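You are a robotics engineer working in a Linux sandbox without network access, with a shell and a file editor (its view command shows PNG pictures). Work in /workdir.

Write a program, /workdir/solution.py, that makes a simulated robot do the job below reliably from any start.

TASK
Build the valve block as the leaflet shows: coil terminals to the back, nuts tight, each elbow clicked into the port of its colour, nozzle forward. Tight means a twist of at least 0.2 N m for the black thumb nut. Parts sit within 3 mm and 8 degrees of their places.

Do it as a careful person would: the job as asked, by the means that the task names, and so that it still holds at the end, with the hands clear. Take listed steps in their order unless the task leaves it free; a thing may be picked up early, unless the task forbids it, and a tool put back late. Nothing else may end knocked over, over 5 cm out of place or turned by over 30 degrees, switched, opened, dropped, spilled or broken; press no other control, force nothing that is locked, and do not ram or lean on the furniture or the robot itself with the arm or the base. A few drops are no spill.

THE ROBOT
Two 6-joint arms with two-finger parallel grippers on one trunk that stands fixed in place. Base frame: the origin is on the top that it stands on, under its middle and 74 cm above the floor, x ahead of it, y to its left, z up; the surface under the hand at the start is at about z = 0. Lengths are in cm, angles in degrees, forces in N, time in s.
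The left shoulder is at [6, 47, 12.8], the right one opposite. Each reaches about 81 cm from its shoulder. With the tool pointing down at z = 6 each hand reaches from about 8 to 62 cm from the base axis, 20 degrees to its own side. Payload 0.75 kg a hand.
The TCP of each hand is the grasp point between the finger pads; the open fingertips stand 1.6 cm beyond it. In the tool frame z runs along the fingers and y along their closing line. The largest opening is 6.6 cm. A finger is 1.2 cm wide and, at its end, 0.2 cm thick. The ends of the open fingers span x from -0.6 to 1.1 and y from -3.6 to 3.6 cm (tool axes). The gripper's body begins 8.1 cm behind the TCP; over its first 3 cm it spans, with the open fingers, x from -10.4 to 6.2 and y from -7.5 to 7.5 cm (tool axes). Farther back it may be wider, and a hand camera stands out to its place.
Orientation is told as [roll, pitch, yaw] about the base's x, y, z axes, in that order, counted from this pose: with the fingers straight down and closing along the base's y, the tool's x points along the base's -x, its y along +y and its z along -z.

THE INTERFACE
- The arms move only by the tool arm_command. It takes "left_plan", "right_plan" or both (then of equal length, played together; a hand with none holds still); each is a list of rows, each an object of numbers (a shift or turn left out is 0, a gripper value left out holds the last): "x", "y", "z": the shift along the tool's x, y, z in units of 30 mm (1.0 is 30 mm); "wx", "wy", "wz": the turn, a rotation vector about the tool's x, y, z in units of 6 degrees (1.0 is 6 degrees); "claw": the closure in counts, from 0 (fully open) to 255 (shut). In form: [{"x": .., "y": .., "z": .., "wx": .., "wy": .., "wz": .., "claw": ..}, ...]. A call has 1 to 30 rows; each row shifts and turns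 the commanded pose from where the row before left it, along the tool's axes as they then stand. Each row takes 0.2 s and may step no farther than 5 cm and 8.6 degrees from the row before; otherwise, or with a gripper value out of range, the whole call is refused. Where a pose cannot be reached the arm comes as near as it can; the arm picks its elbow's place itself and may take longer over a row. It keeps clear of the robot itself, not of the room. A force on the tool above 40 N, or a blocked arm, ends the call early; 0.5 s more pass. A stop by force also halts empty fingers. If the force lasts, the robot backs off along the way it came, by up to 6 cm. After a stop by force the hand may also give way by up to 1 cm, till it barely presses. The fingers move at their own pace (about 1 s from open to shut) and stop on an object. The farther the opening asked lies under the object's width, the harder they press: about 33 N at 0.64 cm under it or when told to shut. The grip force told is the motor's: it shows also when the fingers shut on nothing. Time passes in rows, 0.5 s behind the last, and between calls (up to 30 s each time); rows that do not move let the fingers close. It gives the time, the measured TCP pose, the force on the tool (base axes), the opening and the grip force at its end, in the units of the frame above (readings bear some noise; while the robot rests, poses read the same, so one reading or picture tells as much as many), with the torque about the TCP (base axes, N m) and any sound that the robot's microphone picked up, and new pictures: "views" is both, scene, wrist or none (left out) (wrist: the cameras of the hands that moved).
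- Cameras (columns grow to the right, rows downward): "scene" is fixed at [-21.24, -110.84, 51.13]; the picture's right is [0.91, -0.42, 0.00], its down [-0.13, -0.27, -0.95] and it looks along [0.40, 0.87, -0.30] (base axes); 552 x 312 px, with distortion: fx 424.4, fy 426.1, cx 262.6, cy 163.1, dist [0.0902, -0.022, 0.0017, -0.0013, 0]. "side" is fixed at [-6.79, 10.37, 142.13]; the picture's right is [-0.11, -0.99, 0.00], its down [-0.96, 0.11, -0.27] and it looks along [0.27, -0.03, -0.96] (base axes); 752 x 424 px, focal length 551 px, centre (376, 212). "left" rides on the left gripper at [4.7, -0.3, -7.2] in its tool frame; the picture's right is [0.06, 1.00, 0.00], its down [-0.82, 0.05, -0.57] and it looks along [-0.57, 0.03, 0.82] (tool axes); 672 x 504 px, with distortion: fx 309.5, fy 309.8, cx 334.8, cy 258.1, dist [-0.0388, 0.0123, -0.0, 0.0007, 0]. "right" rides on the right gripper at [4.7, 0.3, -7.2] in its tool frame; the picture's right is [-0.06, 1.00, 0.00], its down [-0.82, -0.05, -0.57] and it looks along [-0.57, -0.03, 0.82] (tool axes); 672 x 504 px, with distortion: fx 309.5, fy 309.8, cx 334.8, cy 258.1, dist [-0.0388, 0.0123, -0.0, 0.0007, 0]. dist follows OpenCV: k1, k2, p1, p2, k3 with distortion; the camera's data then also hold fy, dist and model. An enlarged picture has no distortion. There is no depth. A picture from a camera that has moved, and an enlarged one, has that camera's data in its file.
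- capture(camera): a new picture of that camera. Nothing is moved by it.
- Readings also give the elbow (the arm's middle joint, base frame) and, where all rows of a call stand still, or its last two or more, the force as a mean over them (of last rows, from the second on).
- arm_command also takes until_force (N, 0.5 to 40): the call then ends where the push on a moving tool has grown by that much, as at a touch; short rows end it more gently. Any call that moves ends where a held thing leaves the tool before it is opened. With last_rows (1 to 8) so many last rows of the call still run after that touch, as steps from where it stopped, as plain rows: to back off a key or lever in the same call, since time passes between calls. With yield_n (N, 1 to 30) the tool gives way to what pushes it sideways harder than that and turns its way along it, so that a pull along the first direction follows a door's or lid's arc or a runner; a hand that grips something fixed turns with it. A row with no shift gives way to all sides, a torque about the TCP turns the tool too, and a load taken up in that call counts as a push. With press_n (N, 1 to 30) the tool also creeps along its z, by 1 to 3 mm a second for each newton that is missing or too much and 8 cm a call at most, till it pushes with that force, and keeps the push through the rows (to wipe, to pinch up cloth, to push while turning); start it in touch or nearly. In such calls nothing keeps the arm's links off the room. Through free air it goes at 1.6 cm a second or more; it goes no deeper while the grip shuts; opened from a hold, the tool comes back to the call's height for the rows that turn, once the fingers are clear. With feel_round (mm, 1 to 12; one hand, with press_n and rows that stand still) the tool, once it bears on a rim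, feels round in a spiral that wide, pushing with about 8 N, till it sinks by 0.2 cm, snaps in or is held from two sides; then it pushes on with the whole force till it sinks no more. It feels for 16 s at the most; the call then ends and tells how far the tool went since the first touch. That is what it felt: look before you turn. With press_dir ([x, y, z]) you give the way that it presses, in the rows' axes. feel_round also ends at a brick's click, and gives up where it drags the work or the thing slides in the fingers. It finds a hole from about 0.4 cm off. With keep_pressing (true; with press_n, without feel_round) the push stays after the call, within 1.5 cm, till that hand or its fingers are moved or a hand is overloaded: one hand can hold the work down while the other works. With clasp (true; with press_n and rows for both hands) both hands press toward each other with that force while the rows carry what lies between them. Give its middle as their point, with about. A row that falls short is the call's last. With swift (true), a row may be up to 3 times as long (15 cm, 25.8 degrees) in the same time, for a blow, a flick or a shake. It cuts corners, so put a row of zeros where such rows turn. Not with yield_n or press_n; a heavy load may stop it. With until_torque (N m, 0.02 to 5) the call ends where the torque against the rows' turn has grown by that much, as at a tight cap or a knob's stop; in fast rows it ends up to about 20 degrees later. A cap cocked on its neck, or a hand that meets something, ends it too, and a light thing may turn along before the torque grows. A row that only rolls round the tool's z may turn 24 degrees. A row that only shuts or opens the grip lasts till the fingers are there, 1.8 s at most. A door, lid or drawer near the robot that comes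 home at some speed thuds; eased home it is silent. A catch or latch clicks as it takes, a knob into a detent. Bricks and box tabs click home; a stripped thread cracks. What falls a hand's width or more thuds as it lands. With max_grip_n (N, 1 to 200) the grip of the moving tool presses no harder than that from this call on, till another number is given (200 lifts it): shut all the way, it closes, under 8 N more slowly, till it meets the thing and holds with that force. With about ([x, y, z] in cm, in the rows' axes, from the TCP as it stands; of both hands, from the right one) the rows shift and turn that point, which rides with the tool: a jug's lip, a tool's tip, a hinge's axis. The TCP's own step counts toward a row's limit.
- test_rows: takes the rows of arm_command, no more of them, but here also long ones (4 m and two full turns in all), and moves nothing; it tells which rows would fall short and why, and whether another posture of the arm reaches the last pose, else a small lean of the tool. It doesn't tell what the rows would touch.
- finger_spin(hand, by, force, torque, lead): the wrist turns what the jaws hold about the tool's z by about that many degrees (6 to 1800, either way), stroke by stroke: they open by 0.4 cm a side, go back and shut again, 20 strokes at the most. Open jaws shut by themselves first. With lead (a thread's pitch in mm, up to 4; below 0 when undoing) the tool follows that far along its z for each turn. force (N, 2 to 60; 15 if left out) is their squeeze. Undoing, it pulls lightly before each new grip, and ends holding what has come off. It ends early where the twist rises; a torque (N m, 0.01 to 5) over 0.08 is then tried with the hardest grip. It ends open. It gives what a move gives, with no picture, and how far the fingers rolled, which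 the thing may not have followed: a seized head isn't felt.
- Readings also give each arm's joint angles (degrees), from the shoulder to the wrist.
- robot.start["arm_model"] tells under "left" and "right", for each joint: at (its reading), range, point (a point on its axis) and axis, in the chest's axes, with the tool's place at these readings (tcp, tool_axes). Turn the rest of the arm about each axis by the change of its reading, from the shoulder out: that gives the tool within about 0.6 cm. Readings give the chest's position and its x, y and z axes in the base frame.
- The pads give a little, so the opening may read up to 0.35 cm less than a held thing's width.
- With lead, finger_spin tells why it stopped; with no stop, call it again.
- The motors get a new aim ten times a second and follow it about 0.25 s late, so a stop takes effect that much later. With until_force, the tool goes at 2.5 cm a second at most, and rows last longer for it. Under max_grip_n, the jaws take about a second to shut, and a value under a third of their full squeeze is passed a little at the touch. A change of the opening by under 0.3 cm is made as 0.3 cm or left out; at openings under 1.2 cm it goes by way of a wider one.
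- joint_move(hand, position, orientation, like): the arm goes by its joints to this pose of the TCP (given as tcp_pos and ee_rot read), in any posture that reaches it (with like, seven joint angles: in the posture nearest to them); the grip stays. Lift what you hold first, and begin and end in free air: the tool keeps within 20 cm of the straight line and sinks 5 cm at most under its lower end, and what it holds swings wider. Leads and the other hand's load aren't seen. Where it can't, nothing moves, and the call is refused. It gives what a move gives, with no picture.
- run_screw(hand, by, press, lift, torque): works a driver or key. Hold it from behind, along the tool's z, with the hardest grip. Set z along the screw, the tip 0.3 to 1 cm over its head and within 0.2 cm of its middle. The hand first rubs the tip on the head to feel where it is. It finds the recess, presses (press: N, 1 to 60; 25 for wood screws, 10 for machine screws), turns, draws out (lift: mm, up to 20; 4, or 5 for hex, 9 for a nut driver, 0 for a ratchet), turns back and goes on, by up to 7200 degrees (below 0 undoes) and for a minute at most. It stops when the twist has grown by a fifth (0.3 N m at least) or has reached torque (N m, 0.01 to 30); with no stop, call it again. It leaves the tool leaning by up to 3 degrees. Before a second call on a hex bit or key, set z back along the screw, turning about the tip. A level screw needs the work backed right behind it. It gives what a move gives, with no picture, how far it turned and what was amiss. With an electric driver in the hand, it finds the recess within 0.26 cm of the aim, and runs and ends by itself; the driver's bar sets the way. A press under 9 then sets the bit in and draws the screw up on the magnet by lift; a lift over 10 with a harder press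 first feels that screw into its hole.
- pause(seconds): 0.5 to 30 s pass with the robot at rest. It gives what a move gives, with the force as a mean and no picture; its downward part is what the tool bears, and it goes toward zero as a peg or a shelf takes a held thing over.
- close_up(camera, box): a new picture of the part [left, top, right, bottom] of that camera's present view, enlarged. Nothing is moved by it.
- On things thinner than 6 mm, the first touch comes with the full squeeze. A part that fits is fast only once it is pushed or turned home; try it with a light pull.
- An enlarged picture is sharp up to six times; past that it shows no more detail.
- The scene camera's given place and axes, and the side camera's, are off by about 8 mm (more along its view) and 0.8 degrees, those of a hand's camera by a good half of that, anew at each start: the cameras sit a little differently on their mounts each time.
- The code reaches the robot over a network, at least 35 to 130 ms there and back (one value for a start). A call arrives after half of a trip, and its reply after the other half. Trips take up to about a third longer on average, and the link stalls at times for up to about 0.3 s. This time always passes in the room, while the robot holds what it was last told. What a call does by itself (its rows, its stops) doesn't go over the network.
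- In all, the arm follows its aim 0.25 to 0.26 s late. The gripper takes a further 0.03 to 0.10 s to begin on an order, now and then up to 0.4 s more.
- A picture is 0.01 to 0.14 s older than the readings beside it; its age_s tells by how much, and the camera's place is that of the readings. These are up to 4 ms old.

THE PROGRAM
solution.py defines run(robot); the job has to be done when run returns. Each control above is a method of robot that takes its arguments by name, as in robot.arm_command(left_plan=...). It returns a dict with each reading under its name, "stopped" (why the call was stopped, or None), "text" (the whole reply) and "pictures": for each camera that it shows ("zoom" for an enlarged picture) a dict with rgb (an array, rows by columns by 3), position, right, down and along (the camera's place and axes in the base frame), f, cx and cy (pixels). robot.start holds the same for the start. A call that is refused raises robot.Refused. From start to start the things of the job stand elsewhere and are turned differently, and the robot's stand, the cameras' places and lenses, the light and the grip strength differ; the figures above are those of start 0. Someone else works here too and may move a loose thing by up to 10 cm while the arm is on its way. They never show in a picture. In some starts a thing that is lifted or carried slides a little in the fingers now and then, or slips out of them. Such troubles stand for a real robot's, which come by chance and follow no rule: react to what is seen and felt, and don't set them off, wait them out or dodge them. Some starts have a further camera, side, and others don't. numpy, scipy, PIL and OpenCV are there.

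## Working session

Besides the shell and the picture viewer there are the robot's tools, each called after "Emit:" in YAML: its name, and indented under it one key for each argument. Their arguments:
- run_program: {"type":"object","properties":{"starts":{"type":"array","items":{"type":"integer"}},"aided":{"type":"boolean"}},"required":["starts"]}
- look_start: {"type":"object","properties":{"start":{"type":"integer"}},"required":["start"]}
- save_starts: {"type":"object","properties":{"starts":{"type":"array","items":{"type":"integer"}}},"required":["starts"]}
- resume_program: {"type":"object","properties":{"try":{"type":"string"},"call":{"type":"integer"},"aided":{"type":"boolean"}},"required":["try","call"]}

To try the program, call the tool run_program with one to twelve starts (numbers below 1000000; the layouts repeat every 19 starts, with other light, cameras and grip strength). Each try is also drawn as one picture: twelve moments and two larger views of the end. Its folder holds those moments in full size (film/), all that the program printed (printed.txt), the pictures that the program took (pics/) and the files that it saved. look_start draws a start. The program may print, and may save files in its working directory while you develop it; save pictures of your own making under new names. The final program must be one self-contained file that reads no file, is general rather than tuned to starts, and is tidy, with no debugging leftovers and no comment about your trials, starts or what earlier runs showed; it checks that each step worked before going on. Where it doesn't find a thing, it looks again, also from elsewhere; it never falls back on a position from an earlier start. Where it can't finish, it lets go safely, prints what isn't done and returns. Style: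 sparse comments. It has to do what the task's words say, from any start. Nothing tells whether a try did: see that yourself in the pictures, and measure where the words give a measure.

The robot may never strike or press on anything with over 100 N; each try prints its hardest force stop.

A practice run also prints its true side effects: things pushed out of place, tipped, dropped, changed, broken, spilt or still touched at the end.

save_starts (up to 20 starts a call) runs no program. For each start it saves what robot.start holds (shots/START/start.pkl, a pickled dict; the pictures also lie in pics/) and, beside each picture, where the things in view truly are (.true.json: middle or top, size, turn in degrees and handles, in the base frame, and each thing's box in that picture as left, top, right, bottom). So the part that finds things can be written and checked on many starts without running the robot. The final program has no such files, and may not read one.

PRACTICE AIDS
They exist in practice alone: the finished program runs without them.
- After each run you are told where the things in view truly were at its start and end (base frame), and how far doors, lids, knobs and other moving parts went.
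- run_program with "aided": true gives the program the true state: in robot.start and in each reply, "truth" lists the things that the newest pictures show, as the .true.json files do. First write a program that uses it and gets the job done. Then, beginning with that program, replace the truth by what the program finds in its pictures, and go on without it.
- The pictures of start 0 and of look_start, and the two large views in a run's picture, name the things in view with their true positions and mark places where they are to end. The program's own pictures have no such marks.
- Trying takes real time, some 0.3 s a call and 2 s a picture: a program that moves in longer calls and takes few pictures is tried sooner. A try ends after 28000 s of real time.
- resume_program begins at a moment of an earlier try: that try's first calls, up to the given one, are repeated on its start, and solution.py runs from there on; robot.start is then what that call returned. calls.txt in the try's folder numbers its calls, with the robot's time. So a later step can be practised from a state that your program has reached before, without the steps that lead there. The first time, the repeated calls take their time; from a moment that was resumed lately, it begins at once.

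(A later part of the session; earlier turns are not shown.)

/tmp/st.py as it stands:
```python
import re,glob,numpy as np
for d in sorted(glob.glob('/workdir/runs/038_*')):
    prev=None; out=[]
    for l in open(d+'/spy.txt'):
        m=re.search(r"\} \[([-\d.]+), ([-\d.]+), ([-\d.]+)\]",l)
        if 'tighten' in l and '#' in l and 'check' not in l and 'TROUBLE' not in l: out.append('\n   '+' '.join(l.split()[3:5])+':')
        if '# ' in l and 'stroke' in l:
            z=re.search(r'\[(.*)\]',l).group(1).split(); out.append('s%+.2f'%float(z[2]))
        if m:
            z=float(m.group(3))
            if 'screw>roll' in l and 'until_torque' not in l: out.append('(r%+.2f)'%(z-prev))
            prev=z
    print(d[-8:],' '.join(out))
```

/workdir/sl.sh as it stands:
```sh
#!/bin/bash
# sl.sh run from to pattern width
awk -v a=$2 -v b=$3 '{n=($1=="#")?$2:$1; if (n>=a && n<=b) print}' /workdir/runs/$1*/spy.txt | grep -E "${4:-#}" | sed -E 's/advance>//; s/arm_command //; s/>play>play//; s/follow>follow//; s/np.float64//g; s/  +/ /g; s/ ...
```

Emit:
run_program:
  starts: [19,20,21,22,23,25,26,27,28,29,33,36]

```text
start 19: the program ran to its end; ended at 1486 s after 886 calls; force stops 0; side effects: none; picture: runs/043_start19/film.png
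truly, at the start (base frame, cm): valve plunger middle [29.2, 14.9, 1.4], turned 38.0 degrees; valve coil middle [49.2, -6.2, 1.4], turned -152.0 degrees; valve plunger middle [48.5, 14.1, 1.4], turned -91.0 degrees; valve coil middle [55.4, 30.0, 1.4], turned 125.0 degrees; valve plunger middle [29.8, 37.2, 1.4], turned -23.0 degrees; valve coil middle [35.8, 22.6, 1.4], turned -157.0 degrees; valve plunger middle [17.1, 24.6, 1.4], turned 27.0 degrees; valve coil middle [38.7, 38.6, 1.4], turned -12.0 degrees; clamp bar middle [30.1, -8.4, 0.5], turned -101.0 degrees; red hose elbow middle [62.5, -23.7, 0.8], turned 105.0 degrees; yellow hose elbow middle [57.6, -23.6, 0.8], turned 4.0 degrees; green hose elbow middle [49.3, -12.8, 0.8], turned -136.0 degrees; blue hose elbow middle [53.6, -31.9, 0.8], turned -179.0 degrees; black thumb nut middle [49.4, 7.1, 0.8], turned -166.0 degrees; black thumb nut middle [40.1, -23.9, 0.8], turned -166.0 degrees; air manifold middle [41.4, 0.0, 4.6], turned -90.0 degrees
truly, at the end (base frame, cm): valve coil middle [42.2, -6.0, 4.4], turned -90.0 degrees; valve coil middle [42.2, -2.0, 4.4], turned -91.0 degrees; valve coil middle [42.2, 6.0, 4.4], turned -90.0 degrees; valve coil middle [42.2, 2.0, 4.4], turned -92.0 degrees; clamp bar middle [41.9, 0.1, 6.2], turned -90.0 degrees; red hose elbow middle [37.8, 6.0, 3.3], turned -90.0 degrees; yellow hose elbow middle [37.8, 2.0, 3.3], turned -90.0 degrees; green hose elbow middle [37.8, -2.0, 3.3], turned -90.0 degrees; blue hose elbow middle [37.8, -6.0, 3.3], turned -90.0 degrees; black thumb nut middle [41.9, 9.6, 7.4], turned -111.0 degrees; black thumb nut middle [41.9, -9.6, 7.5], turned 175.0 degrees
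886 calls; 1 events: 264 gone

start 20: the program ran to its end; ended at 1320 s after 808 calls; force stops 0; side effects: none; picture: runs/043_start20/film.png
truly, at the start (base frame, cm): valve plunger middle [26.5, 33.8, 1.4], turned -108.0 degrees; valve coil middle [25.3, 18.4, 1.4], turned -55.0 degrees; valve plunger middle [30.5, 39.3, 1.4], turned 126.0 degrees; valve coil middle [31.3, 15.9, 1.4], turned -78.0 degrees; valve plunger middle [15.7, 8.2, 1.4], turned 39.0 degrees; valve coil middle [23.6, 27.7, 1.4], turned 110.0 degrees; valve plunger middle [21.3, 22.9, 1.4], turned 137.0 degrees; valve coil middle [12.1, 33.2, 1.4], turned 133.0 degrees; clamp bar middle [21.4, -1.9, 0.5], turned -97.0 degrees; red hose elbow middle [50.0, -24.5, 0.8], turned -163.0 degrees; yellow hose elbow middle [28.2, -18.5, 0.8], turned 64.0 degrees; green hose elbow middle [29.3, -39.4, 0.8], turned 141.0 degrees; blue hose elbow middle [46.0, -31.2, 0.8], turned 111.0 degrees; black thumb nut middle [31.2, -26.2, 0.8], turned -132.0 degrees; black thumb nut middle [23.0, -22.1, 0.8], turned -179.0 degrees; leaflet middle [48.7, 6.9, 13.3], turned -94.0 degrees
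truly, at the end (base frame, cm): valve coil middle [32.1, 2.0, 4.4], turned -90.0 degrees; valve coil middle [32.1, -2.0, 4.4], turned -90.0 degrees; valve coil middle [32.1, -6.1, 4.4], turned -90.0 degrees; valve coil middle [32.1, 5.9, 4.4], turned -91.0 degrees; clamp bar middle [31.9, 0.0, 6.2], turned -90.0 degrees; red hose elbow middle [27.8, 6.0, 3.3], turned -90.0 degrees; yellow hose elbow middle [27.8, 2.0, 3.3], turned -90.0 degrees; green hose elbow middle [27.8, -2.0, 3.3], turned -90.0 degrees; blue hose elbow middle [27.8, -6.0, 3.3], turned -90.0 degrees; black thumb nut middle [31.9, -9.6, 7.5], turned -147.0 degrees; black thumb nut middle [31.9, 9.6, 7.4], turned -24.0 degrees; hex bolt middle [51.5, -51.7, 0.9], turned -89.0 degrees; hex bolt middle [56.0, -51.6, 0.9], turned -89.0 degrees; parts bin middle [55.0, -55.0, 4.3], turned -88.0 degrees; leaflet middle [48.7, 6.9, 13.3], turned -94.0 degrees; parts bin middle [55.0, 55.0, 4.3], turned -92.0 degrees
808 calls; 0 events:

start 21: the program ran to its end; ended at 1415 s after 889 calls; force stops 0; side effects: none; picture: runs/043_start21/film.png
truly, at the start (base frame, cm): valve plunger middle [24.6, 10.4, 1.4], turned 168.0 degrees; valve coil middle [34.9, -11.0, 1.4], turned -54.0 degrees; valve plunger middle [20.2, 16.3, 1.4], turned 32.0 degrees; valve coil middle [9.2, 16.4, 1.4], turned -28.0 degrees; valve plunger middle [49.2, 13.2, 1.4], turned 25.0 degrees; valve coil middle [21.9, 5.6, 1.4], turned -63.0 degrees; valve plunger middle [13.7, 12.9, 1.4], turned -172.0 degrees; valve coil middle [18.2, 32.0, 1.4], turned -63.0 degrees; clamp bar middle [15.5, -14.6, 0.5], turned -103.0 degrees; red hose elbow middle [29.2, -55.3, 0.8], turned -174.0 degrees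; yellow hose elbow middle [34.5, -20.7, 0.8], turned 69.0 degrees; green hose elbow middle [20.4, -52.2, 0.8], turned 118.0 degrees; blue hose elbow middle [41.4, -37.6, 0.8], turned 42.0 degrees; black thumb nut middle [2.1, -11.4, 0.8], turned 26.0 degrees; black thumb nut middle [21.8, -32.4, 0.8], turned 87.0 degrees; air manifold middle [26.3, -10.0, 4.6], turned -90.0 degrees
truly, at the end (base frame, cm): valve plunger middle [26.9, -8.0, 4.4], turned 163.0 degrees; valve coil middle [27.2, -16.1, 4.4], turned -89.0 degrees; valve plunger middle [26.9, -4.0, 4.4], turned 101.0 degrees; valve coil middle [27.1, -4.1, 4.4], turned -90.0 degrees; valve coil middle [27.2, -12.0, 4.4], turned -89.0 degrees; valve plunger middle [26.9, -12.0, 4.4], turned -124.0 degrees; valve coil middle [27.2, -8.1, 4.4], turned -90.0 degrees; clamp bar middle [26.8, -10.1, 6.2], turned -90.0 degrees; red hose elbow middle [22.8, -4.0, 3.3], turned -90.0 degrees; yellow hose elbow middle [22.8, -8.0, 3.3], turned -90.0 degrees; green hose elbow middle [22.8, -12.0, 3.3], turned -90.0 degrees; blue hose elbow middle [22.8, -16.0, 3.3], turned -90.0 degrees; black thumb nut middle [26.9, -0.4, 7.4], turned -84.0 degrees; black thumb nut middle [26.9, -19.6, 7.5], turned 77.0 degrees; air fitting middle [43.2, 42.2, 1.2], turned -94.0 degrees; parts bin middle [50.0, 45.0, 4.3], turned -92.0 degrees
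889 calls; 2 events: 165 gone; 403 no view of point [ 60. -63.   1.]

start 22: the program ran to its end; ended at 1593 s after 896 calls; force stops 0; side effects: none; picture: runs/043_start22/film.png
truly, at the start (base frame, cm): valve plunger middle [42.4, 28.8, 1.4], turned -81.0 degrees; valve coil middle [49.4, 19.6, 1.4], turned -127.0 degrees; valve plunger middle [53.3, 41.0, 1.4], turned -23.0 degrees; valve coil middle [38.6, 34.8, 1.4], turned -4.0 degrees; valve plunger middle [31.3, 29.0, 1.4], turned 172.0 degrees; valve coil middle [38.1, 27.2, 1.4], turned 130.0 degrees; valve plunger middle [17.5, 18.5, 1.4], turned -102.0 degrees; valve coil middle [27.9, 36.9, 1.4], turned -19.0 degrees; clamp bar middle [27.4, 13.6, 0.5], turned -108.0 degrees; red hose elbow middle [43.6, -34.1, 0.8], turned 86.0 degrees; yellow hose elbow middle [30.8, -19.8, 0.8], turned 28.0 degrees; green hose elbow middle [53.1, -20.9, 0.8], turned -142.0 degrees; blue hose elbow middle [39.2, -11.6, 0.8], turned -59.0 degrees; black thumb nut middle [23.6, -2.1, 0.8], turned -142.0 degrees; black thumb nut middle [38.6, -19.1, 0.8], turned -71.0 degrees; air manifold middle [41.4, 10.0, 4.6], turned -90.0 degrees
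truly, at the end (base frame, cm): valve plunger middle [41.9, 12.0, 4.4], turned -102.0 degrees; valve coil middle [42.2, 11.9, 4.4], turned -90.0 degrees; valve coil middle [42.2, 4.0, 4.4], turned -90.0 degrees; valve plunger middle [41.9, 3.9, 4.4], turned -169.0 degrees; valve coil middle [42.1, 16.0, 4.4], turned -90.0 degrees; valve plunger middle [41.9, 16.0, 4.4], turned -49.0 degrees; valve coil middle [42.2, 8.0, 4.4], turned -92.0 degrees; clamp bar middle [41.8, 9.9, 6.2], turned -90.0 degrees; red hose elbow middle [37.8, 16.0, 3.3], turned -91.0 degrees; yellow hose elbow middle [37.8, 12.0, 3.3], turned -90.0 degrees; green hose elbow middle [37.8, 8.0, 3.3], turned -91.0 degrees; blue hose elbow middle [37.8, 4.0, 3.3], turned -90.0 degrees; black thumb nut middle [41.9, 19.6, 7.4], turned 108.0 degrees; black thumb nut middle [41.9, 0.4, 7.5], turned -51.0 degrees; air manifold middle [41.3, 10.0, 4.6], turned -90.0 degrees
896 calls; 8 events: 395 nut is not where it was; 399 gone; 405 gone; 611 BINDS; 614 BINDS; 818 gone

start 23: the program ran to its end; ended at 1457 s after 906 calls; force stops 0; side effects: none; picture: runs/043_start23/film.png
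truly, at the start (base frame, cm): valve plunger middle [34.8, 9.8, 1.4], turned 83.0 degrees; valve coil middle [26.6, 23.6, 1.4], turned 97.0 degrees; valve plunger middle [11.6, 32.5, 1.4], turned -173.0 degrees; valve coil middle [19.6, 34.2, 1.4], turned -79.0 degrees; valve plunger middle [27.2, 31.8, 1.4], turned 16.0 degrees; valve coil middle [7.9, 22.6, 1.4], turned -115.0 degrees; valve plunger middle [17.7, 17.5, 1.4], turned -168.0 degrees; valve coil middle [24.6, 41.2, 1.4], turned 16.0 degrees; clamp bar middle [10.3, 4.2, 0.5], turned -99.0 degrees; red hose elbow middle [25.0, -18.5, 0.8], turned -144.0 degrees; yellow hose elbow middle [38.8, -18.5, 0.8], turned 179.0 degrees; green hose elbow middle [44.4, -33.2, 0.8], turned -85.0 degrees; blue hose elbow middle [12.0, -21.6, 0.8], turned -47.0 degrees; black thumb nut middle [4.9, -15.0, 0.8], turned -147.0 degrees; black thumb nut middle [20.5, -12.3, 0.8], turned -59.0 degrees; air manifold middle [26.4, 5.0, 4.6], turned -90.0 degrees
truly, at the end (base frame, cm): valve plunger middle [26.9, 3.0, 4.4], turned -162.0 degrees; valve coil middle [27.1, 7.0, 4.4], turned -89.0 degrees; valve plunger middle [26.9, 11.0, 4.4], turned -120.0 degrees; valve coil middle [27.1, 3.0, 4.4], turned -88.0 degrees; valve plunger middle [26.9, -1.0, 4.4], turned 33.0 degrees; valve coil middle [27.1, -1.0, 4.4], turned -90.0 degrees; valve plunger middle [26.9, 7.0, 4.4], turned -124.0 degrees; valve coil middle [27.1, 11.0, 4.4], turned -92.0 degrees; clamp bar middle [26.8, 5.1, 6.2], turned -90.0 degrees; red hose elbow middle [22.8, 11.0, 3.3], turned -90.0 degrees; yellow hose elbow middle [22.8, 7.0, 3.3], turned -90.0 degrees; green hose elbow middle [22.8, 3.0, 3.3], turned -90.0 degrees; blue hose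 elbow middle [22.8, -1.0, 3.3], turned -90.0 degrees; black thumb nut middle [26.9, 14.6, 7.4], turned -26.0 degrees; black thumb nut middle [26.9, -4.6, 7.5], turned -96.0 degrees; hex bolt middle [46.5, -46.7, 0.9], turned -89.0 degrees
906 calls; 2 events: 201 gone; 214 coil is not where it was

start 25: the program ran to its end; ended at 1406 s after 899 calls; force stops 0; side effects: none; picture: runs/043_start25/film.png
truly, at the start (base frame, cm): valve plunger middle [17.5, 12.4, 1.4], turned -20.0 degrees; valve coil middle [14.1, 22.3, 1.4], turned 161.0 degrees; valve coil middle [20.0, 36.4, 1.4], turned -105.0 degrees; valve plunger middle [34.4, -0.7, 1.4], turned -117.0 degrees; valve coil middle [5.7, 23.6, 1.4], turned -149.0 degrees; valve plunger middle [37.2, 18.3, 1.4], turned 13.0 degrees; valve coil middle [10.5, 33.5, 1.4], turned 5.0 degrees; clamp bar middle [10.8, 6.5, 0.5], turned 88.0 degrees; red hose elbow middle [46.7, -15.4, 0.8], turned 74.0 degrees; yellow hose elbow middle [39.0, -13.6, 0.8], turned 139.0 degrees; green hose elbow middle [28.6, -21.7, 0.8], turned -50.0 degrees; blue hose elbow middle [37.0, 7.3, 0.8], turned 55.0 degrees; black thumb nut middle [17.8, -2.3, 0.8], turned 51.0 degrees; black thumb nut middle [38.8, -27.1, 0.8], turned 104.0 degrees; air manifold middle [26.4, 10.0, 4.6], turned -90.0 degrees; air fitting middle [43.2, 62.2, 1.2], turned -94.0 degrees
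truly, at the end (base frame, cm): valve coil middle [27.2, 12.0, 4.4], turned -92.0 degrees; valve coil middle [27.1, 16.0, 4.4], turned -90.0 degrees; valve coil middle [27.2, 8.0, 4.4], turned -90.0 degrees; valve coil middle [27.2, 4.0, 4.4], turned -90.0 degrees; clamp bar middle [26.8, 10.1, 6.2], turned 90.0 degrees; red hose elbow middle [22.8, 16.0, 3.3], turned -90.0 degrees; yellow hose elbow middle [22.8, 12.0, 3.3], turned -90.0 degrees; green hose elbow middle [22.8, 8.0, 3.3], turned -90.0 degrees; blue hose elbow middle [22.8, 4.0, 3.3], turned -90.0 degrees; black thumb nut middle [26.9, 19.6, 7.4], turned -113.0 degrees; black thumb nut middle [26.9, 0.4, 7.5], turned 84.0 degrees; hex bolt middle [46.5, -41.7, 0.9], turned -89.0 degrees; parts bin middle [50.0, -45.0, 4.3], turned -88.0 degrees; hex bolt middle [51.0, -41.6, 0.9], turned -89.0 degrees; air manifold middle [26.4, 10.0, 4.6], turned -90.0 degrees; leaflet middle [50.6, 16.8, 13.3], turned -89.0 degrees
899 calls; 0 events:

start 26: the program ran to its end; ended at 1314 s after 819 calls; force stops 0; side effects: none; picture: runs/043_start26/film.png
truly, at the start (base frame, cm): valve plunger middle [43.6, 8.8, 1.4], turned -122.0 degrees; valve coil middle [42.9, -1.4, 1.4], turned -153.0 degrees; valve plunger middle [21.8, 25.5, 1.4], turned -55.0 degrees; valve coil middle [28.3, 20.1, 1.4], turned -168.0 degrees; valve plunger middle [22.5, 12.9, 1.4], turned -66.0 degrees; valve coil middle [12.6, 8.8, 1.4], turned -46.0 degrees; valve plunger middle [23.1, 7.6, 1.4], turned -22.0 degrees; valve coil middle [18.9, 34.1, 1.4], turned 19.0 degrees; clamp bar middle [19.0, -3.3, 0.5], turned -93.0 degrees; red hose elbow middle [10.9, -29.0, 0.8], turned -144.0 degrees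; yellow hose elbow middle [28.8, -36.7, 0.8], turned 16.0 degrees; green hose elbow middle [43.8, -35.9, 0.8], turned 144.0 degrees; blue hose elbow middle [25.2, -19.0, 0.8], turned -113.0 degrees; black thumb nut middle [32.7, -17.8, 0.8], turned -169.0 degrees; black thumb nut middle [24.1, -5.4, 0.8], turned 104.0 degrees; air manifold middle [31.4, 0.0, 4.6], turned -90.0 degrees
truly, at the end (base frame, cm): valve coil middle [32.1, -6.0, 4.4], turned -92.0 degrees; valve coil middle [32.1, 6.0, 4.4], turned -90.0 degrees; valve coil middle [32.1, 1.9, 4.4], turned -90.0 degrees; valve coil middle [32.1, -2.0, 4.4], turned -93.0 degrees; clamp bar middle [31.9, 0.0, 6.2], turned -90.0 degrees; red hose elbow middle [27.8, 6.0, 3.3], turned -90.0 degrees; yellow hose elbow middle [27.8, 2.0, 3.3], turned -90.0 degrees; green hose elbow middle [27.8, -2.0, 3.3], turned -90.0 degrees; blue hose elbow middle [27.8, -6.0, 3.3], turned -90.0 degrees; black thumb nut middle [31.9, 9.6, 7.4], turned 67.0 degrees; black thumb nut middle [31.9, -9.6, 7.5], turned 142.0 degrees; air fitting middle [48.2, 52.2, 1.2], turned -94.0 degrees; hex bolt middle [51.5, -51.7, 0.9], turned -89.0 degrees; parts bin middle [55.0, 55.0, 4.3], turned -92.0 degrees; hex bolt middle [56.0, -51.6, 0.9], turned -89.0 degrees; parts bin middle [55.0, -55.0, 4.3], turned -88.0 degrees
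819 calls; 0 events:

start 27: the program ran to its end; ended at 1373 s after 860 calls; force stops 0; side effects: none; picture: runs/043_start27/film.png
truly, at the start (base frame, cm): valve plunger middle [12.4, 23.7, 1.4], turned -88.0 degrees; valve coil middle [27.0, 12.6, 1.4], turned 178.0 degrees; valve plunger middle [14.6, 13.4, 1.4], turned 50.0 degrees; valve coil middle [24.0, 20.6, 1.4], turned -109.0 degrees; valve plunger middle [17.9, 24.8, 1.4], turned 51.0 degrees; valve coil middle [8.3, 15.5, 1.4], turned 151.0 degrees; valve plunger middle [35.9, 0.4, 1.4], turned 41.0 degrees; valve coil middle [19.8, 30.2, 1.4], turned 6.0 degrees; clamp bar middle [11.9, -0.7, 0.5], turned -102.0 degrees; red hose elbow middle [28.3, -23.6, 0.8], turned 141.0 degrees; yellow hose elbow middle [39.7, -34.5, 0.8], turned -81.0 degrees; green hose elbow middle [19.0, -4.9, 0.8], turned -54.0 degrees; blue hose elbow middle [34.1, -18.0, 0.8], turned -160.0 degrees; black thumb nut middle [23.4, -36.3, 0.8], turned -58.0 degrees; black thumb nut middle [-2.0, -28.5, 0.8], turned -147.0 degrees; air manifold middle [26.3, -5.0, 4.6], turned -90.0 degrees
truly, at the end (base frame, cm): valve coil middle [27.1, 0.9, 4.4], turned -90.0 degrees; valve coil middle [27.1, -3.0, 4.4], turned -93.0 degrees; valve coil middle [27.1, -11.1, 4.4], turned -90.0 degrees; valve coil middle [27.1, -7.1, 4.4], turned -90.0 degrees; clamp bar middle [26.9, -5.0, 6.2], turned -90.0 degrees; red hose elbow middle [22.8, 1.0, 3.3], turned -90.0 degrees; yellow hose elbow middle [22.8, -3.0, 3.3], turned -90.0 degrees; green hose elbow middle [22.8, -7.0, 3.3], turned -89.0 degrees; blue hose elbow middle [22.8, -11.0, 3.3], turned -90.0 degrees; black thumb nut middle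 [26.9, -14.6, 7.5], turned -43.0 degrees; black thumb nut middle [26.9, 4.6, 7.4], turned -43.0 degrees; air fitting middle [43.2, 47.2, 1.2], turned -94.0 degrees; parts bin middle [50.0, 50.0, 4.3], turned -92.0 degrees; air fitting middle [49.2, 53.2, 1.2], turned -95.0 degrees; air fitting middle [54.9, 46.6, 1.2], turned -91.0 degrees; hex bolt middle [51.0, -56.6, 0.9], turned -89.0 degrees
860 calls; 0 events:

start 28: the program ran to its end; ended at 1620 s after 960 calls; force stops 0; side effects: none; picture: runs/043_start28/film.png
truly, at the start (base frame, cm): valve plunger middle [2.3, 20.7, 1.4], turned 7.0 degrees; valve coil middle [26.8, 10.9, 1.4], turned -29.0 degrees; valve plunger middle [9.1, 16.0, 1.4], turned 90.0 degrees; valve coil middle [36.4, 25.6, 1.4], turned 123.0 degrees; valve plunger middle [17.0, -7.6, 1.4], turned 126.0 degrees; valve coil middle [14.6, 17.4, 1.4], turned 71.0 degrees; valve coil middle [23.4, 20.0, 1.4], turned 61.0 degrees; clamp bar middle [12.8, 0.6, 0.5], turned -88.0 degrees; red hose elbow middle [22.2, -47.1, 0.8], turned -86.0 degrees; yellow hose elbow middle [36.6, -16.1, 0.8], turned -39.0 degrees; green hose elbow middle [21.3, -22.1, 0.8], turned -21.0 degrees; blue hose elbow middle [48.5, -38.3, 0.8], turned 162.0 degrees; black thumb nut middle [20.8, -39.5, 0.8], turned 97.0 degrees; black thumb nut middle [6.5, -11.5, 0.8], turned -88.0 degrees; air manifold middle [26.3, -5.0, 4.6], turned -90.0 degrees; leaflet middle [51.2, -1.4, 13.3], turned -89.0 degrees
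truly, at the end (base frame, cm): valve plunger middle [26.9, -3.0, 4.4], turned 56.0 degrees; valve coil middle [27.1, -3.0, 4.4], turned -93.0 degrees; valve plunger middle [26.9, 1.0, 4.4], turned 91.0 degrees; valve coil middle [27.1, -11.0, 4.4], turned -90.0 degrees; valve coil middle [27.1, -7.0, 4.4], turned -90.0 degrees; valve coil middle [27.1, 1.0, 4.4], turned -90.0 degrees; clamp bar middle [26.8, -5.0, 6.2], turned -90.0 degrees; red hose elbow middle [22.8, 1.0, 3.3], turned -90.0 degrees; yellow hose elbow middle [22.8, -3.0, 3.3], turned -90.0 degrees; green hose elbow middle [22.8, -7.0, 3.3], turned -90.0 degrees; blue hose elbow middle [22.8, -11.0, 3.3], turned -90.0 degrees; black thumb nut middle [26.9, -14.6, 7.5], turned 84.0 degrees; black thumb nut middle [26.9, 4.6, 7.4], turned 24.0 degrees; air fitting middle [43.2, 47.2, 1.2], turned -94.0 degrees; parts bin middle [50.0, 50.0, 4.3], turned -92.0 degrees; hex bolt middle [46.5, -56.7, 0.9], turned -89.0 degrees
960 calls; 0 events:

start 29: the program ran to its end; ended at 1429 s after 851 calls; force stops 0; side effects: none; picture: runs/043_start29/film.png
truly, at the start (base frame, cm): valve plunger middle [32.3, 33.2, 1.4], turned 101.0 degrees; valve coil middle [31.7, 15.4, 1.4], turned -104.0 degrees; valve plunger middle [12.2, 21.3, 1.4], turned 122.0 degrees; valve coil middle [26.5, 21.1, 1.4], turned -59.0 degrees; valve plunger middle [40.9, -4.7, 1.4], turned 154.0 degrees; valve coil middle [16.0, 14.4, 1.4], turned -80.0 degrees; valve plunger middle [26.1, 35.9, 1.4], turned -141.0 degrees; valve coil middle [5.5, 25.4, 1.4], turned -103.0 degrees; clamp bar middle [15.5, -0.4, 0.5], turned -68.0 degrees; red hose elbow middle [45.2, -19.7, 0.8], turned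 -100.0 degrees; yellow hose elbow middle [13.1, -15.9, 0.8], turned 1.0 degrees; green hose elbow middle [29.5, -27.0, 0.8], turned -73.0 degrees; blue hose elbow middle [47.0, -37.4, 0.8], turned -89.0 degrees; black thumb nut middle [29.8, -16.5, 0.8], turned -163.0 degrees; black thumb nut middle [14.2, -30.9, 0.8], turned 45.0 degrees; air manifold middle [31.4, 0.0, 4.6], turned -90.0 degrees
truly, at the end (base frame, cm): valve plunger middle [31.9, -2.0, 4.4], turned 140.0 degrees; valve coil middle [32.1, 2.0, 4.4], turned -90.0 degrees; valve coil middle [32.1, -2.0, 4.4], turned -90.0 degrees; valve coil middle [32.1, -6.0, 4.4], turned -90.0 degrees; valve plunger middle [31.9, 2.0, 4.4], turned -122.0 degrees; valve coil middle [32.1, 6.0, 4.4], turned -91.0 degrees; clamp bar middle [31.8, 0.0, 6.2], turned -90.0 degrees; red hose elbow middle [27.8, 6.0, 3.3], turned -91.0 degrees; yellow hose elbow middle [27.8, 2.0, 3.3], turned -90.0 degrees; green hose elbow middle [27.8, -2.0, 3.3], turned -90.0 degrees; blue hose elbow middle [27.8, -6.0, 3.3], turned -90.0 degrees; black thumb nut middle [31.9, -9.6, 7.5], turned 137.0 degrees; black thumb nut middle [31.9, 9.6, 7.4], turned 109.0 degrees; air fitting middle [48.2, 52.2, 1.2], turned -94.0 degrees; hex bolt middle [51.5, -51.7, 0.9], turned -89.0 degrees; parts bin middle [55.0, 55.0, 4.3], turned -92.0 degrees
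851 calls; 1 events: 286 STUCK

start 33: the program ran to its end; ended at 1451 s after 877 calls; force stops 0; side effects: none; picture: runs/043_start33/film.png
truly, at the start (base frame, cm): valve plunger middle [26.2, 22.5, 1.4], turned -178.0 degrees; valve coil middle [10.0, 11.8, 1.4], turned -68.0 degrees; valve plunger middle [30.3, 22.4, 1.4], turned 43.0 degrees; valve coil middle [42.7, 31.9, 1.4], turned -177.0 degrees; valve plunger middle [27.6, 17.0, 1.4], turned 37.0 degrees; valve coil middle [23.2, 13.3, 1.4], turned -11.0 degrees; valve plunger middle [31.7, 18.9, 1.4], turned 16.0 degrees; valve coil middle [4.6, 18.2, 1.4], turned -130.0 degrees; clamp bar middle [17.6, -2.0, 0.5], turned -112.0 degrees; red hose elbow middle [36.5, -17.9, 1.3], turned 86.0 degrees; yellow hose elbow middle [43.7, -26.9, 0.8], turned -167.0 degrees; green hose elbow middle [37.2, -41.8, 0.8], turned 21.0 degrees; blue hose elbow middle [50.2, -39.0, 0.8], turned -165.0 degrees; black thumb nut middle [25.0, -23.4, 0.8], turned 137.0 degrees; black thumb nut middle [19.6, -33.9, 0.8], turned -146.0 degrees; air manifold middle [31.4, 0.0, 4.6], turned -90.0 degrees
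truly, at the end (base frame, cm): valve coil middle [32.1, -6.1, 4.4], turned -90.0 degrees; valve coil middle [32.1, 1.9, 4.4], turned -90.0 degrees; valve coil middle [32.1, -2.0, 4.4], turned -90.0 degrees; valve coil middle [32.1, 5.9, 4.4], turned -90.0 degrees; clamp bar middle [31.9, 0.0, 6.2], turned -90.0 degrees; red hose elbow middle [27.8, 6.0, 3.3], turned -90.0 degrees; yellow hose elbow middle [27.8, 2.0, 3.3], turned -91.0 degrees; green hose elbow middle [27.8, -2.0, 3.3], turned -90.0 degrees; blue hose elbow middle [27.8, -6.0, 3.3], turned -90.0 degrees; black thumb nut middle [31.9, -9.6, 7.5], turned 85.0 degrees; black thumb nut middle [31.9, 9.6, 7.4], turned -159.0 degrees; air fitting middle [48.2, 52.2, 1.2], turned -94.0 degrees; hex bolt middle [51.5, -51.7, 0.9], turned -89.0 degrees; hex bolt middle [56.0, -51.6, 0.9], turned -89.0 degrees; parts bin middle [55.0, 55.0, 4.3], turned -92.0 degrees; parts bin middle [55.0, -55.0, 4.3], turned -88.0 degrees
877 calls; 0 events:

start 36: the program ran to its end; ended at 1411 s after 870 calls; force stops 0; side effects: none; picture: runs/043_start36/film.png
truly, at the start (base frame, cm): valve plunger middle [22.1, 24.0, 1.4], turned -155.0 degrees; valve coil middle [17.7, 19.5, 1.4], turned 103.0 degrees; valve plunger middle [25.3, 21.6, 1.4], turned -151.0 degrees; valve coil middle [21.2, 31.4, 1.4], turned -85.0 degrees; valve plunger middle [9.1, 31.1, 1.4], turned 173.0 degrees; valve coil middle [4.7, 19.2, 1.4], turned -149.0 degrees; valve plunger middle [51.3, 38.0, 1.4], turned -59.0 degrees; valve coil middle [20.3, 37.2, 1.4], turned -28.0 degrees; clamp bar middle [0.0, -15.6, 0.5], turned -34.0 degrees; red hose elbow middle [27.0, -14.8, 0.8], turned 168.0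 degrees; yellow hose elbow middle [46.7, -19.9, 0.8], turned -81.0 degrees; green hose elbow middle [25.2, -28.5, 0.8], turned -123.0 degrees; blue hose elbow middle [31.7, -20.3, 2.2], turned -90.0 degrees; black thumb nut middle [26.1, -22.3, 0.8], turned -52.0 degrees; black thumb nut middle [21.1, -41.5, 0.8], turned -174.0 degrees; leaflet middle [48.0, 8.5, 13.3], turned -84.0 degrees
truly, at the end (base frame, cm): valve coil middle [27.2, -1.0, 4.4], turned -90.0 degrees; valve coil middle [27.2, 7.0, 4.4], turned -90.0 degrees; valve plunger middle [26.9, 11.0, 4.4], turned 171.0 degrees; valve coil middle [27.2, 11.0, 4.4], turned -90.0 degrees; valve coil middle [27.2, 3.0, 4.4], turned -90.0 degrees; clamp bar middle [26.9, 5.1, 6.2], turned -90.0 degrees; red hose elbow middle [22.8, 11.0, 3.3], turned -90.0 degrees; yellow hose elbow middle [22.8, 7.0, 3.3], turned -90.0 degrees; green hose elbow middle [22.8, 3.0, 3.3], turned -90.0 degrees; blue hose elbow middle [22.8, -1.0, 3.3], turned -90.0 degrees; black thumb nut middle [26.9, -4.6, 7.5], turned -83.0 degrees; black thumb nut middle [26.9, 14.6, 7.4], turned -162.0 degrees; hex bolt middle [46.5, -46.7, 0.9], turned -89.0 degrees; parts bin middle [50.0, -50.0, 4.3], turned -88.0 degrees; hex bolt middle [51.0, -46.6, 0.9], turned -89.0 degrees; hex bolt middle [53.2, -46.4, 0.9], turned -86.0 degrees
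870 calls; 1 events: 251 gone
```

```bash
cd /workdir; ./sl.sh 043_start21 395 412 '#' 200; echo; ./sl.sh 043_start22 385 412 '#' 200; ./sl.sh 043_start22 600 620 '#|lift' 200; ./sl.sh 043_start22 810 828 '#' 200; echo; ./sl.sh 043_start29 270 300 '#' 330; for d in runs/043*; do echo -n "${d#runs/043_} "; grep -E '# [0-9]+ stroke' $d/spy.txt | awk '/grew/{printf "%d@%s ", $4, $5} !/grew/{n++} END{print " free:", n}'; done
```

```text
 # 397 released 4.03 [ 0.2 0. -2.1]
 # 398 target 0.9 149 [-0.02 -0.01 -0.01 -0.01 -0.04 -0.2 -0. ]
 # 398 left nut 0.49 [0.4 0.24] [ 0.04 0.02 0.4 -0.62 0.74 0.24 -0.01] [0.49 0.49]
 # 398 === checkpoint nut
 # 403 inspect nut [ 55.25 -59.11 0.75] 0.47/0.06/0.0 [ 0.11 -0.05 -0. -0. -0.01 -19.51 0. ]
 # 403 TROUBLE no view of the point [ 60. -63. 1.]
 # 403 === checkpoint nut

 # 385 released 4.03 [ 0.6 0.3 -2.8]
 # 386 target 0.88 168 [ 0.01 -0.03 0.01 0.01 -0.02 0.12 0. ]
 # 386 left nut 0.45 [ 0.71 -0.75] [-0.03 0.01 -0.39 -0.45 -0.75 -0.75 0.01] [0.45 0.45]
 # 386 === checkpoint nut
 # 392 inspect nut [ 38.71 -19.11 0.75] 0.88/0.62/0.0 [ 0.02 0.01 -0.01 -0.11 0.16 9.49 0. ]
 # 394 pick right cost 2.07 tilt 9.81 width 2.6 4.4 True True
 # 395 hover 0.0 [ 0.18 0.13 0.03 0. -0. 0.13 -0.01]
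 # 395 TROUBLE the nut is not where it was
 # 395 === checkpoint nut
 # 399 gone nut [ 71.78 -38.2 0.75]
 # 405 gone nut [ 38.73 -19.1 0.74]
 # 412 inspect nut [ 32.8 -12.31 0.75] 0.87/0.63/0.0 [ 0.05 -0.02 -0.01 0.18 0.24 -18.03 0.01]
 # 601 released 4.59 [ 3.8 3.3 -3.8]
 # 602 target 0.74 207 [ 0.18 -0.22 0.15 0.03 -0.12 0.07 -0. ]
 # 602 left red elbow 0.94 [-0.03 -0.81] [-0.01 0.01 -0.03 -0.13 0.15 -0.81 0. ] [0.94]
 # 602 === checkpoint red elbow
 # 606 pick left cost 8.44 tilt 40.0 width 1.6 3.4 True True
 # 607 hover 0.68 [ 0.15 -0.13 0.03 -0.1 0.13 0.26 -0. ]
 # 610 gripped [-0.13 0.02 0.06 -0.05 0.24 -0.08] 1.48 1.6 [-6.3 7.5 0.3]
611 1043.7 build>fit_all>attempt>lift>move> {'left_plan': 5, 'until_force': 20} [47.28, -10.88, 4.01] [3.3, -40.8, -35.4] [-3.1, 6.1, -1.6] 1.48 stopped in row 3 (left hand): the force on the tool cha
 # 611 BINDS [-3.1 6.1 -1.6]
612 1044.9 build>fit_all>attempt>lift>push {'left_plan': 3} [47.29, -10.88, 4.39] [3.2, -40.8, -35.1] [-3.8, 7.1, -0.8] 1.48 
613 1050.4 build>fit_all>attempt>lift>stir {'left_plan': 24} [47.32, -10.88, 4.35] [3.6, -40.9, -35.6] [3.1, -4.6, -0.1] 1.48 
614 1051.9 build>fit_all>attempt>lift>move> {'left_plan': 5, 'until_force': 20} [47.27, -10.87, 4.38] [3.5, -41.0, -35.8] [0.5, -0.8, 0.5] 1.48 stopped in row 2 (left hand): the force on the tool chan
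 # 614 BINDS [ 0.5 -0.8 0.5]
615 1053.1 build>fit_all>attempt>lift>push {'left_plan': 3} [47.27, -10.94, 4.42] [3.8, -41.4, -36.3] [2.3, -7.5, 1.7] 1.48 
616 1058.7 build>fit_all>attempt>lift>stir {'left_plan': 24} [47.27, -10.97, 4.6] [3.7, -41.5, -36.1] [3.0, -7.8, 1.3] 1.48 
617 1060.0 build>fit_all>attempt>lift>move> {'left_plan': 4, 'until_force': 20} [47.22, -10.86, 4.6] [3.1, -41.4, -35.4] [-3.8, 7.9, -1.5] 1.48 stopped in row 2 (left hand): the force on the tool chan
 # 617 BINDS [-3.8 7.9 -1.5]
618 1061.2 build>fit_all>attempt>lift>push {'left_plan': 3} [47.24, -10.87, 4.75] [3.2, -41.3, -35.6] [-2.7, 5.7, -2.6] 1.48 
619 1066.8 build>fit_all>attempt>lift>stir {'left_plan': 24} [47.24, -10.88, 4.77] [3.9, -41.4, -36.4] [2.0, -1.7, -1.0] 1.48 
620 1068.0 build>fit_all>attempt>lift>push {'left_plan': 3} [47.21, -10.85, 4.64] [3.5, -41.3, -36.0] [-0.4, 3.2, -2.3] 1.48 
 # 814 target 0.74 131 [ 0.02 -0.02 0.02 0.03 -0. 0.02 -0. ]
 # 814 left green elbow 0.62 [0.03 0.19] [ 0. 0.05 0.03 1.29 -0.11 0.19 -0. ] [0.62 0.62 0.51 0.24 0.34 0.39 0.45 0.39 0.33 0.42 0.42 0.42 0.36 0.41 0.41 0.44 0.37 0.3 0.61]
 # 814 === checkpoint blue elbow
 # 818 gone blue elbow [73.06 59.04 0.8 ]
 # 828 inspect blue elbow [ 39.29 -11.53 0.8 ] 0.86/0.90/0.0 0.84/0.26/0.0 0.68/0.94/0.0 0.63/0.64/0.0 0.62/0.48/0.0 0.62/0.37/0.0 0.61/0.18/0.0 0.60/0.39/0.0 0.59/0.30/0.0 [ 0.1 -0.05 0.01 -0.01 0.11

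 # 286 STUCK 0: 0.1 0.4 -0.01 2.5 F0; 0: 0.3 -0.3 0.10 0.4 F1; 0: 0.5 -0.6 0.10 -0.0 F8; 1: 0.3 -0.9 -0.10 0.1 F8; 2: -0.4 -0.8 -0.20 -0.0 F6; 3: -0.6 -0.9 -0.05 -0.0 F8; 4: -0.8 -0.9 -0.25 -0.1 F4; 4: -0.8 -1.0 -0.15 -0.1 F13; 5: -0.7 -1.3 0.10 -0.2 F11; 6: -1.2 0.0 -0.24 -0.2 F10;
 # 289 in hand 0.74 [ 0. -0. -0.01 0.08 0.16 0.06 -0. ]
 # 290 target 0.88 162 [ 0.02 -0.04 -0.01 -0.09 0.04 0.05 0. ]
 # 297 INSERTED 0: 1.6 1.2 0.37 -1.6 F1; 0: 1.8 1.0 0.13 -4.3 F-1; 0: -0.1 0.1 0.20 -10.3 F1; 0: -0.2 0.0 0.28 -18.4 F1; 0: -0.4 0.2 -0.39 -25.1 F1; -0.21
 # 300 released 3.45 [-6.1 6.3 -0.4]
start19 275@-0.33 3@-0.36 127@-0.21 3@-0.27  free: 12
start20 283@-0.29 7@-0.28 121@-0.27 17@-0.35  free: 12
start21 300@-0.2 5@-0.32 135@-0.34 11@-0.14  free: 12
start22 282@-0.28 3@-0.36 276@-0.25 14@-0.24  free: 13
start23 281@-0.27 4@-0.35 127@-0.34 38@-0.25  free: 12
start25 276@-0.33 7@-0.28 121@-0.29 53@-0.35 18@-0.3  free: 12
start26 280@-0.27 5@-0.27 110@-0.31 9@-0.26  free: 12
start27 313@-0.34 15@-0.33 126@-0.32 3@-0.32  free: 12
start28 279@-0.26 9@-0.21 114@-0.28 32@-0.23  free: 12
start29 282@-0.33 4@-0.36 117@-0.3 4@-0.34  free: 12
start33 280@-0.26 6@-0.29 124@-0.33 15@-0.22  free: 12
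start36 283@-0.37 6@-0.36 105@-0.24 25@-0.25  free: 12
```

```bash
cd /workdir; grep -hE '# [0-9]+ left (red|yellow|green|blue)' runs/043*/spy.txt | python3 -c "
import sys,re,numpy as np
A=[]
for l in sys.stdin:
    br=re.findall(r'\[(.*?)\]',l); s=np.array(br[2].split(),float); o=np.array(br[0].split(),float)
    if len(s)>10: A.append((float(l.split()[5]),o[0],o[1],s[3:-1].max()))
A=np.array(A);print(len(A));print(np.percentile(A,[0,5,50,95,100],axis=0).round(2)); print((A[:,0]-A[:,3]).min())"; grep -hE '# [0-9]+ left (coil|bar|nut)' runs/043*/spy.txt | python3 -c "
import sys,re,numpy as np
D={}
for l in sys.stdin:
    br=re.findall(r'\[(.*?)\]',l); o=np.array(br[0].split(),float); D.setdefault(l.split()[3],[]).append((float(l.split()[4]),o[0],o[1]))
for k,A in D.items(): print(k,len(A));print(np.percentile(A,[0,5,50,95,100],axis=0).round(2).T)"; python3 /tmp/st.py >/dev/null; sed -i 's/038_/043_/; s/ and .until_torque. not in l/ and "0.25}" in l/' /tmp/st.py; python3 /tmp/st.py | grep -oE '\(r[-+][0-9.]+' | cut -c3- | sort -n | sed -n '1,5p;$p' | tr '\n' ' '; python3 /tmp/st.py | grep -oE ' s[-+][0-9.]+' | cut -c3- | sort -g | sed -n '1,5p;$p' | tr '\n' ' '
```

```text
84
[[ 0.54 -0.03 -1.43  0.41]
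 [ 0.57 -0.01 -0.78  0.42]
 [ 0.72  0.16  0.08  0.46]
 [ 0.83  0.27  1.56  0.53]
 [ 0.89  0.39  2.06  0.6 ]]
0.08000000000000002
coil 52
[[ 0.47  0.51  0.55  0.77  0.9 ]
 [-0.31 -0.05 -0.02  0.15  0.21]
 [-2.52 -1.64 -0.04  0.41  0.61]]
bar 12
[[ 0.61  0.62  0.66  0.68  0.69]
 [-0.02 -0.01  0.02  0.08  0.11]
 [-0.32 -0.26 -0.04  0.31  0.35]]
nut 49
[[  0.39   0.41   0.47   0.54   0.62]
 [ -0.06  -0.05   0.35   0.72   0.83]
 [-22.2  -20.65  -0.64   9.6   12.94]]
-0.16 -0.14 -0.13 -0.12 -0.09 +0.47 -0.39 -0.37 -0.31 -0.29 -0.28 +0.27 
```

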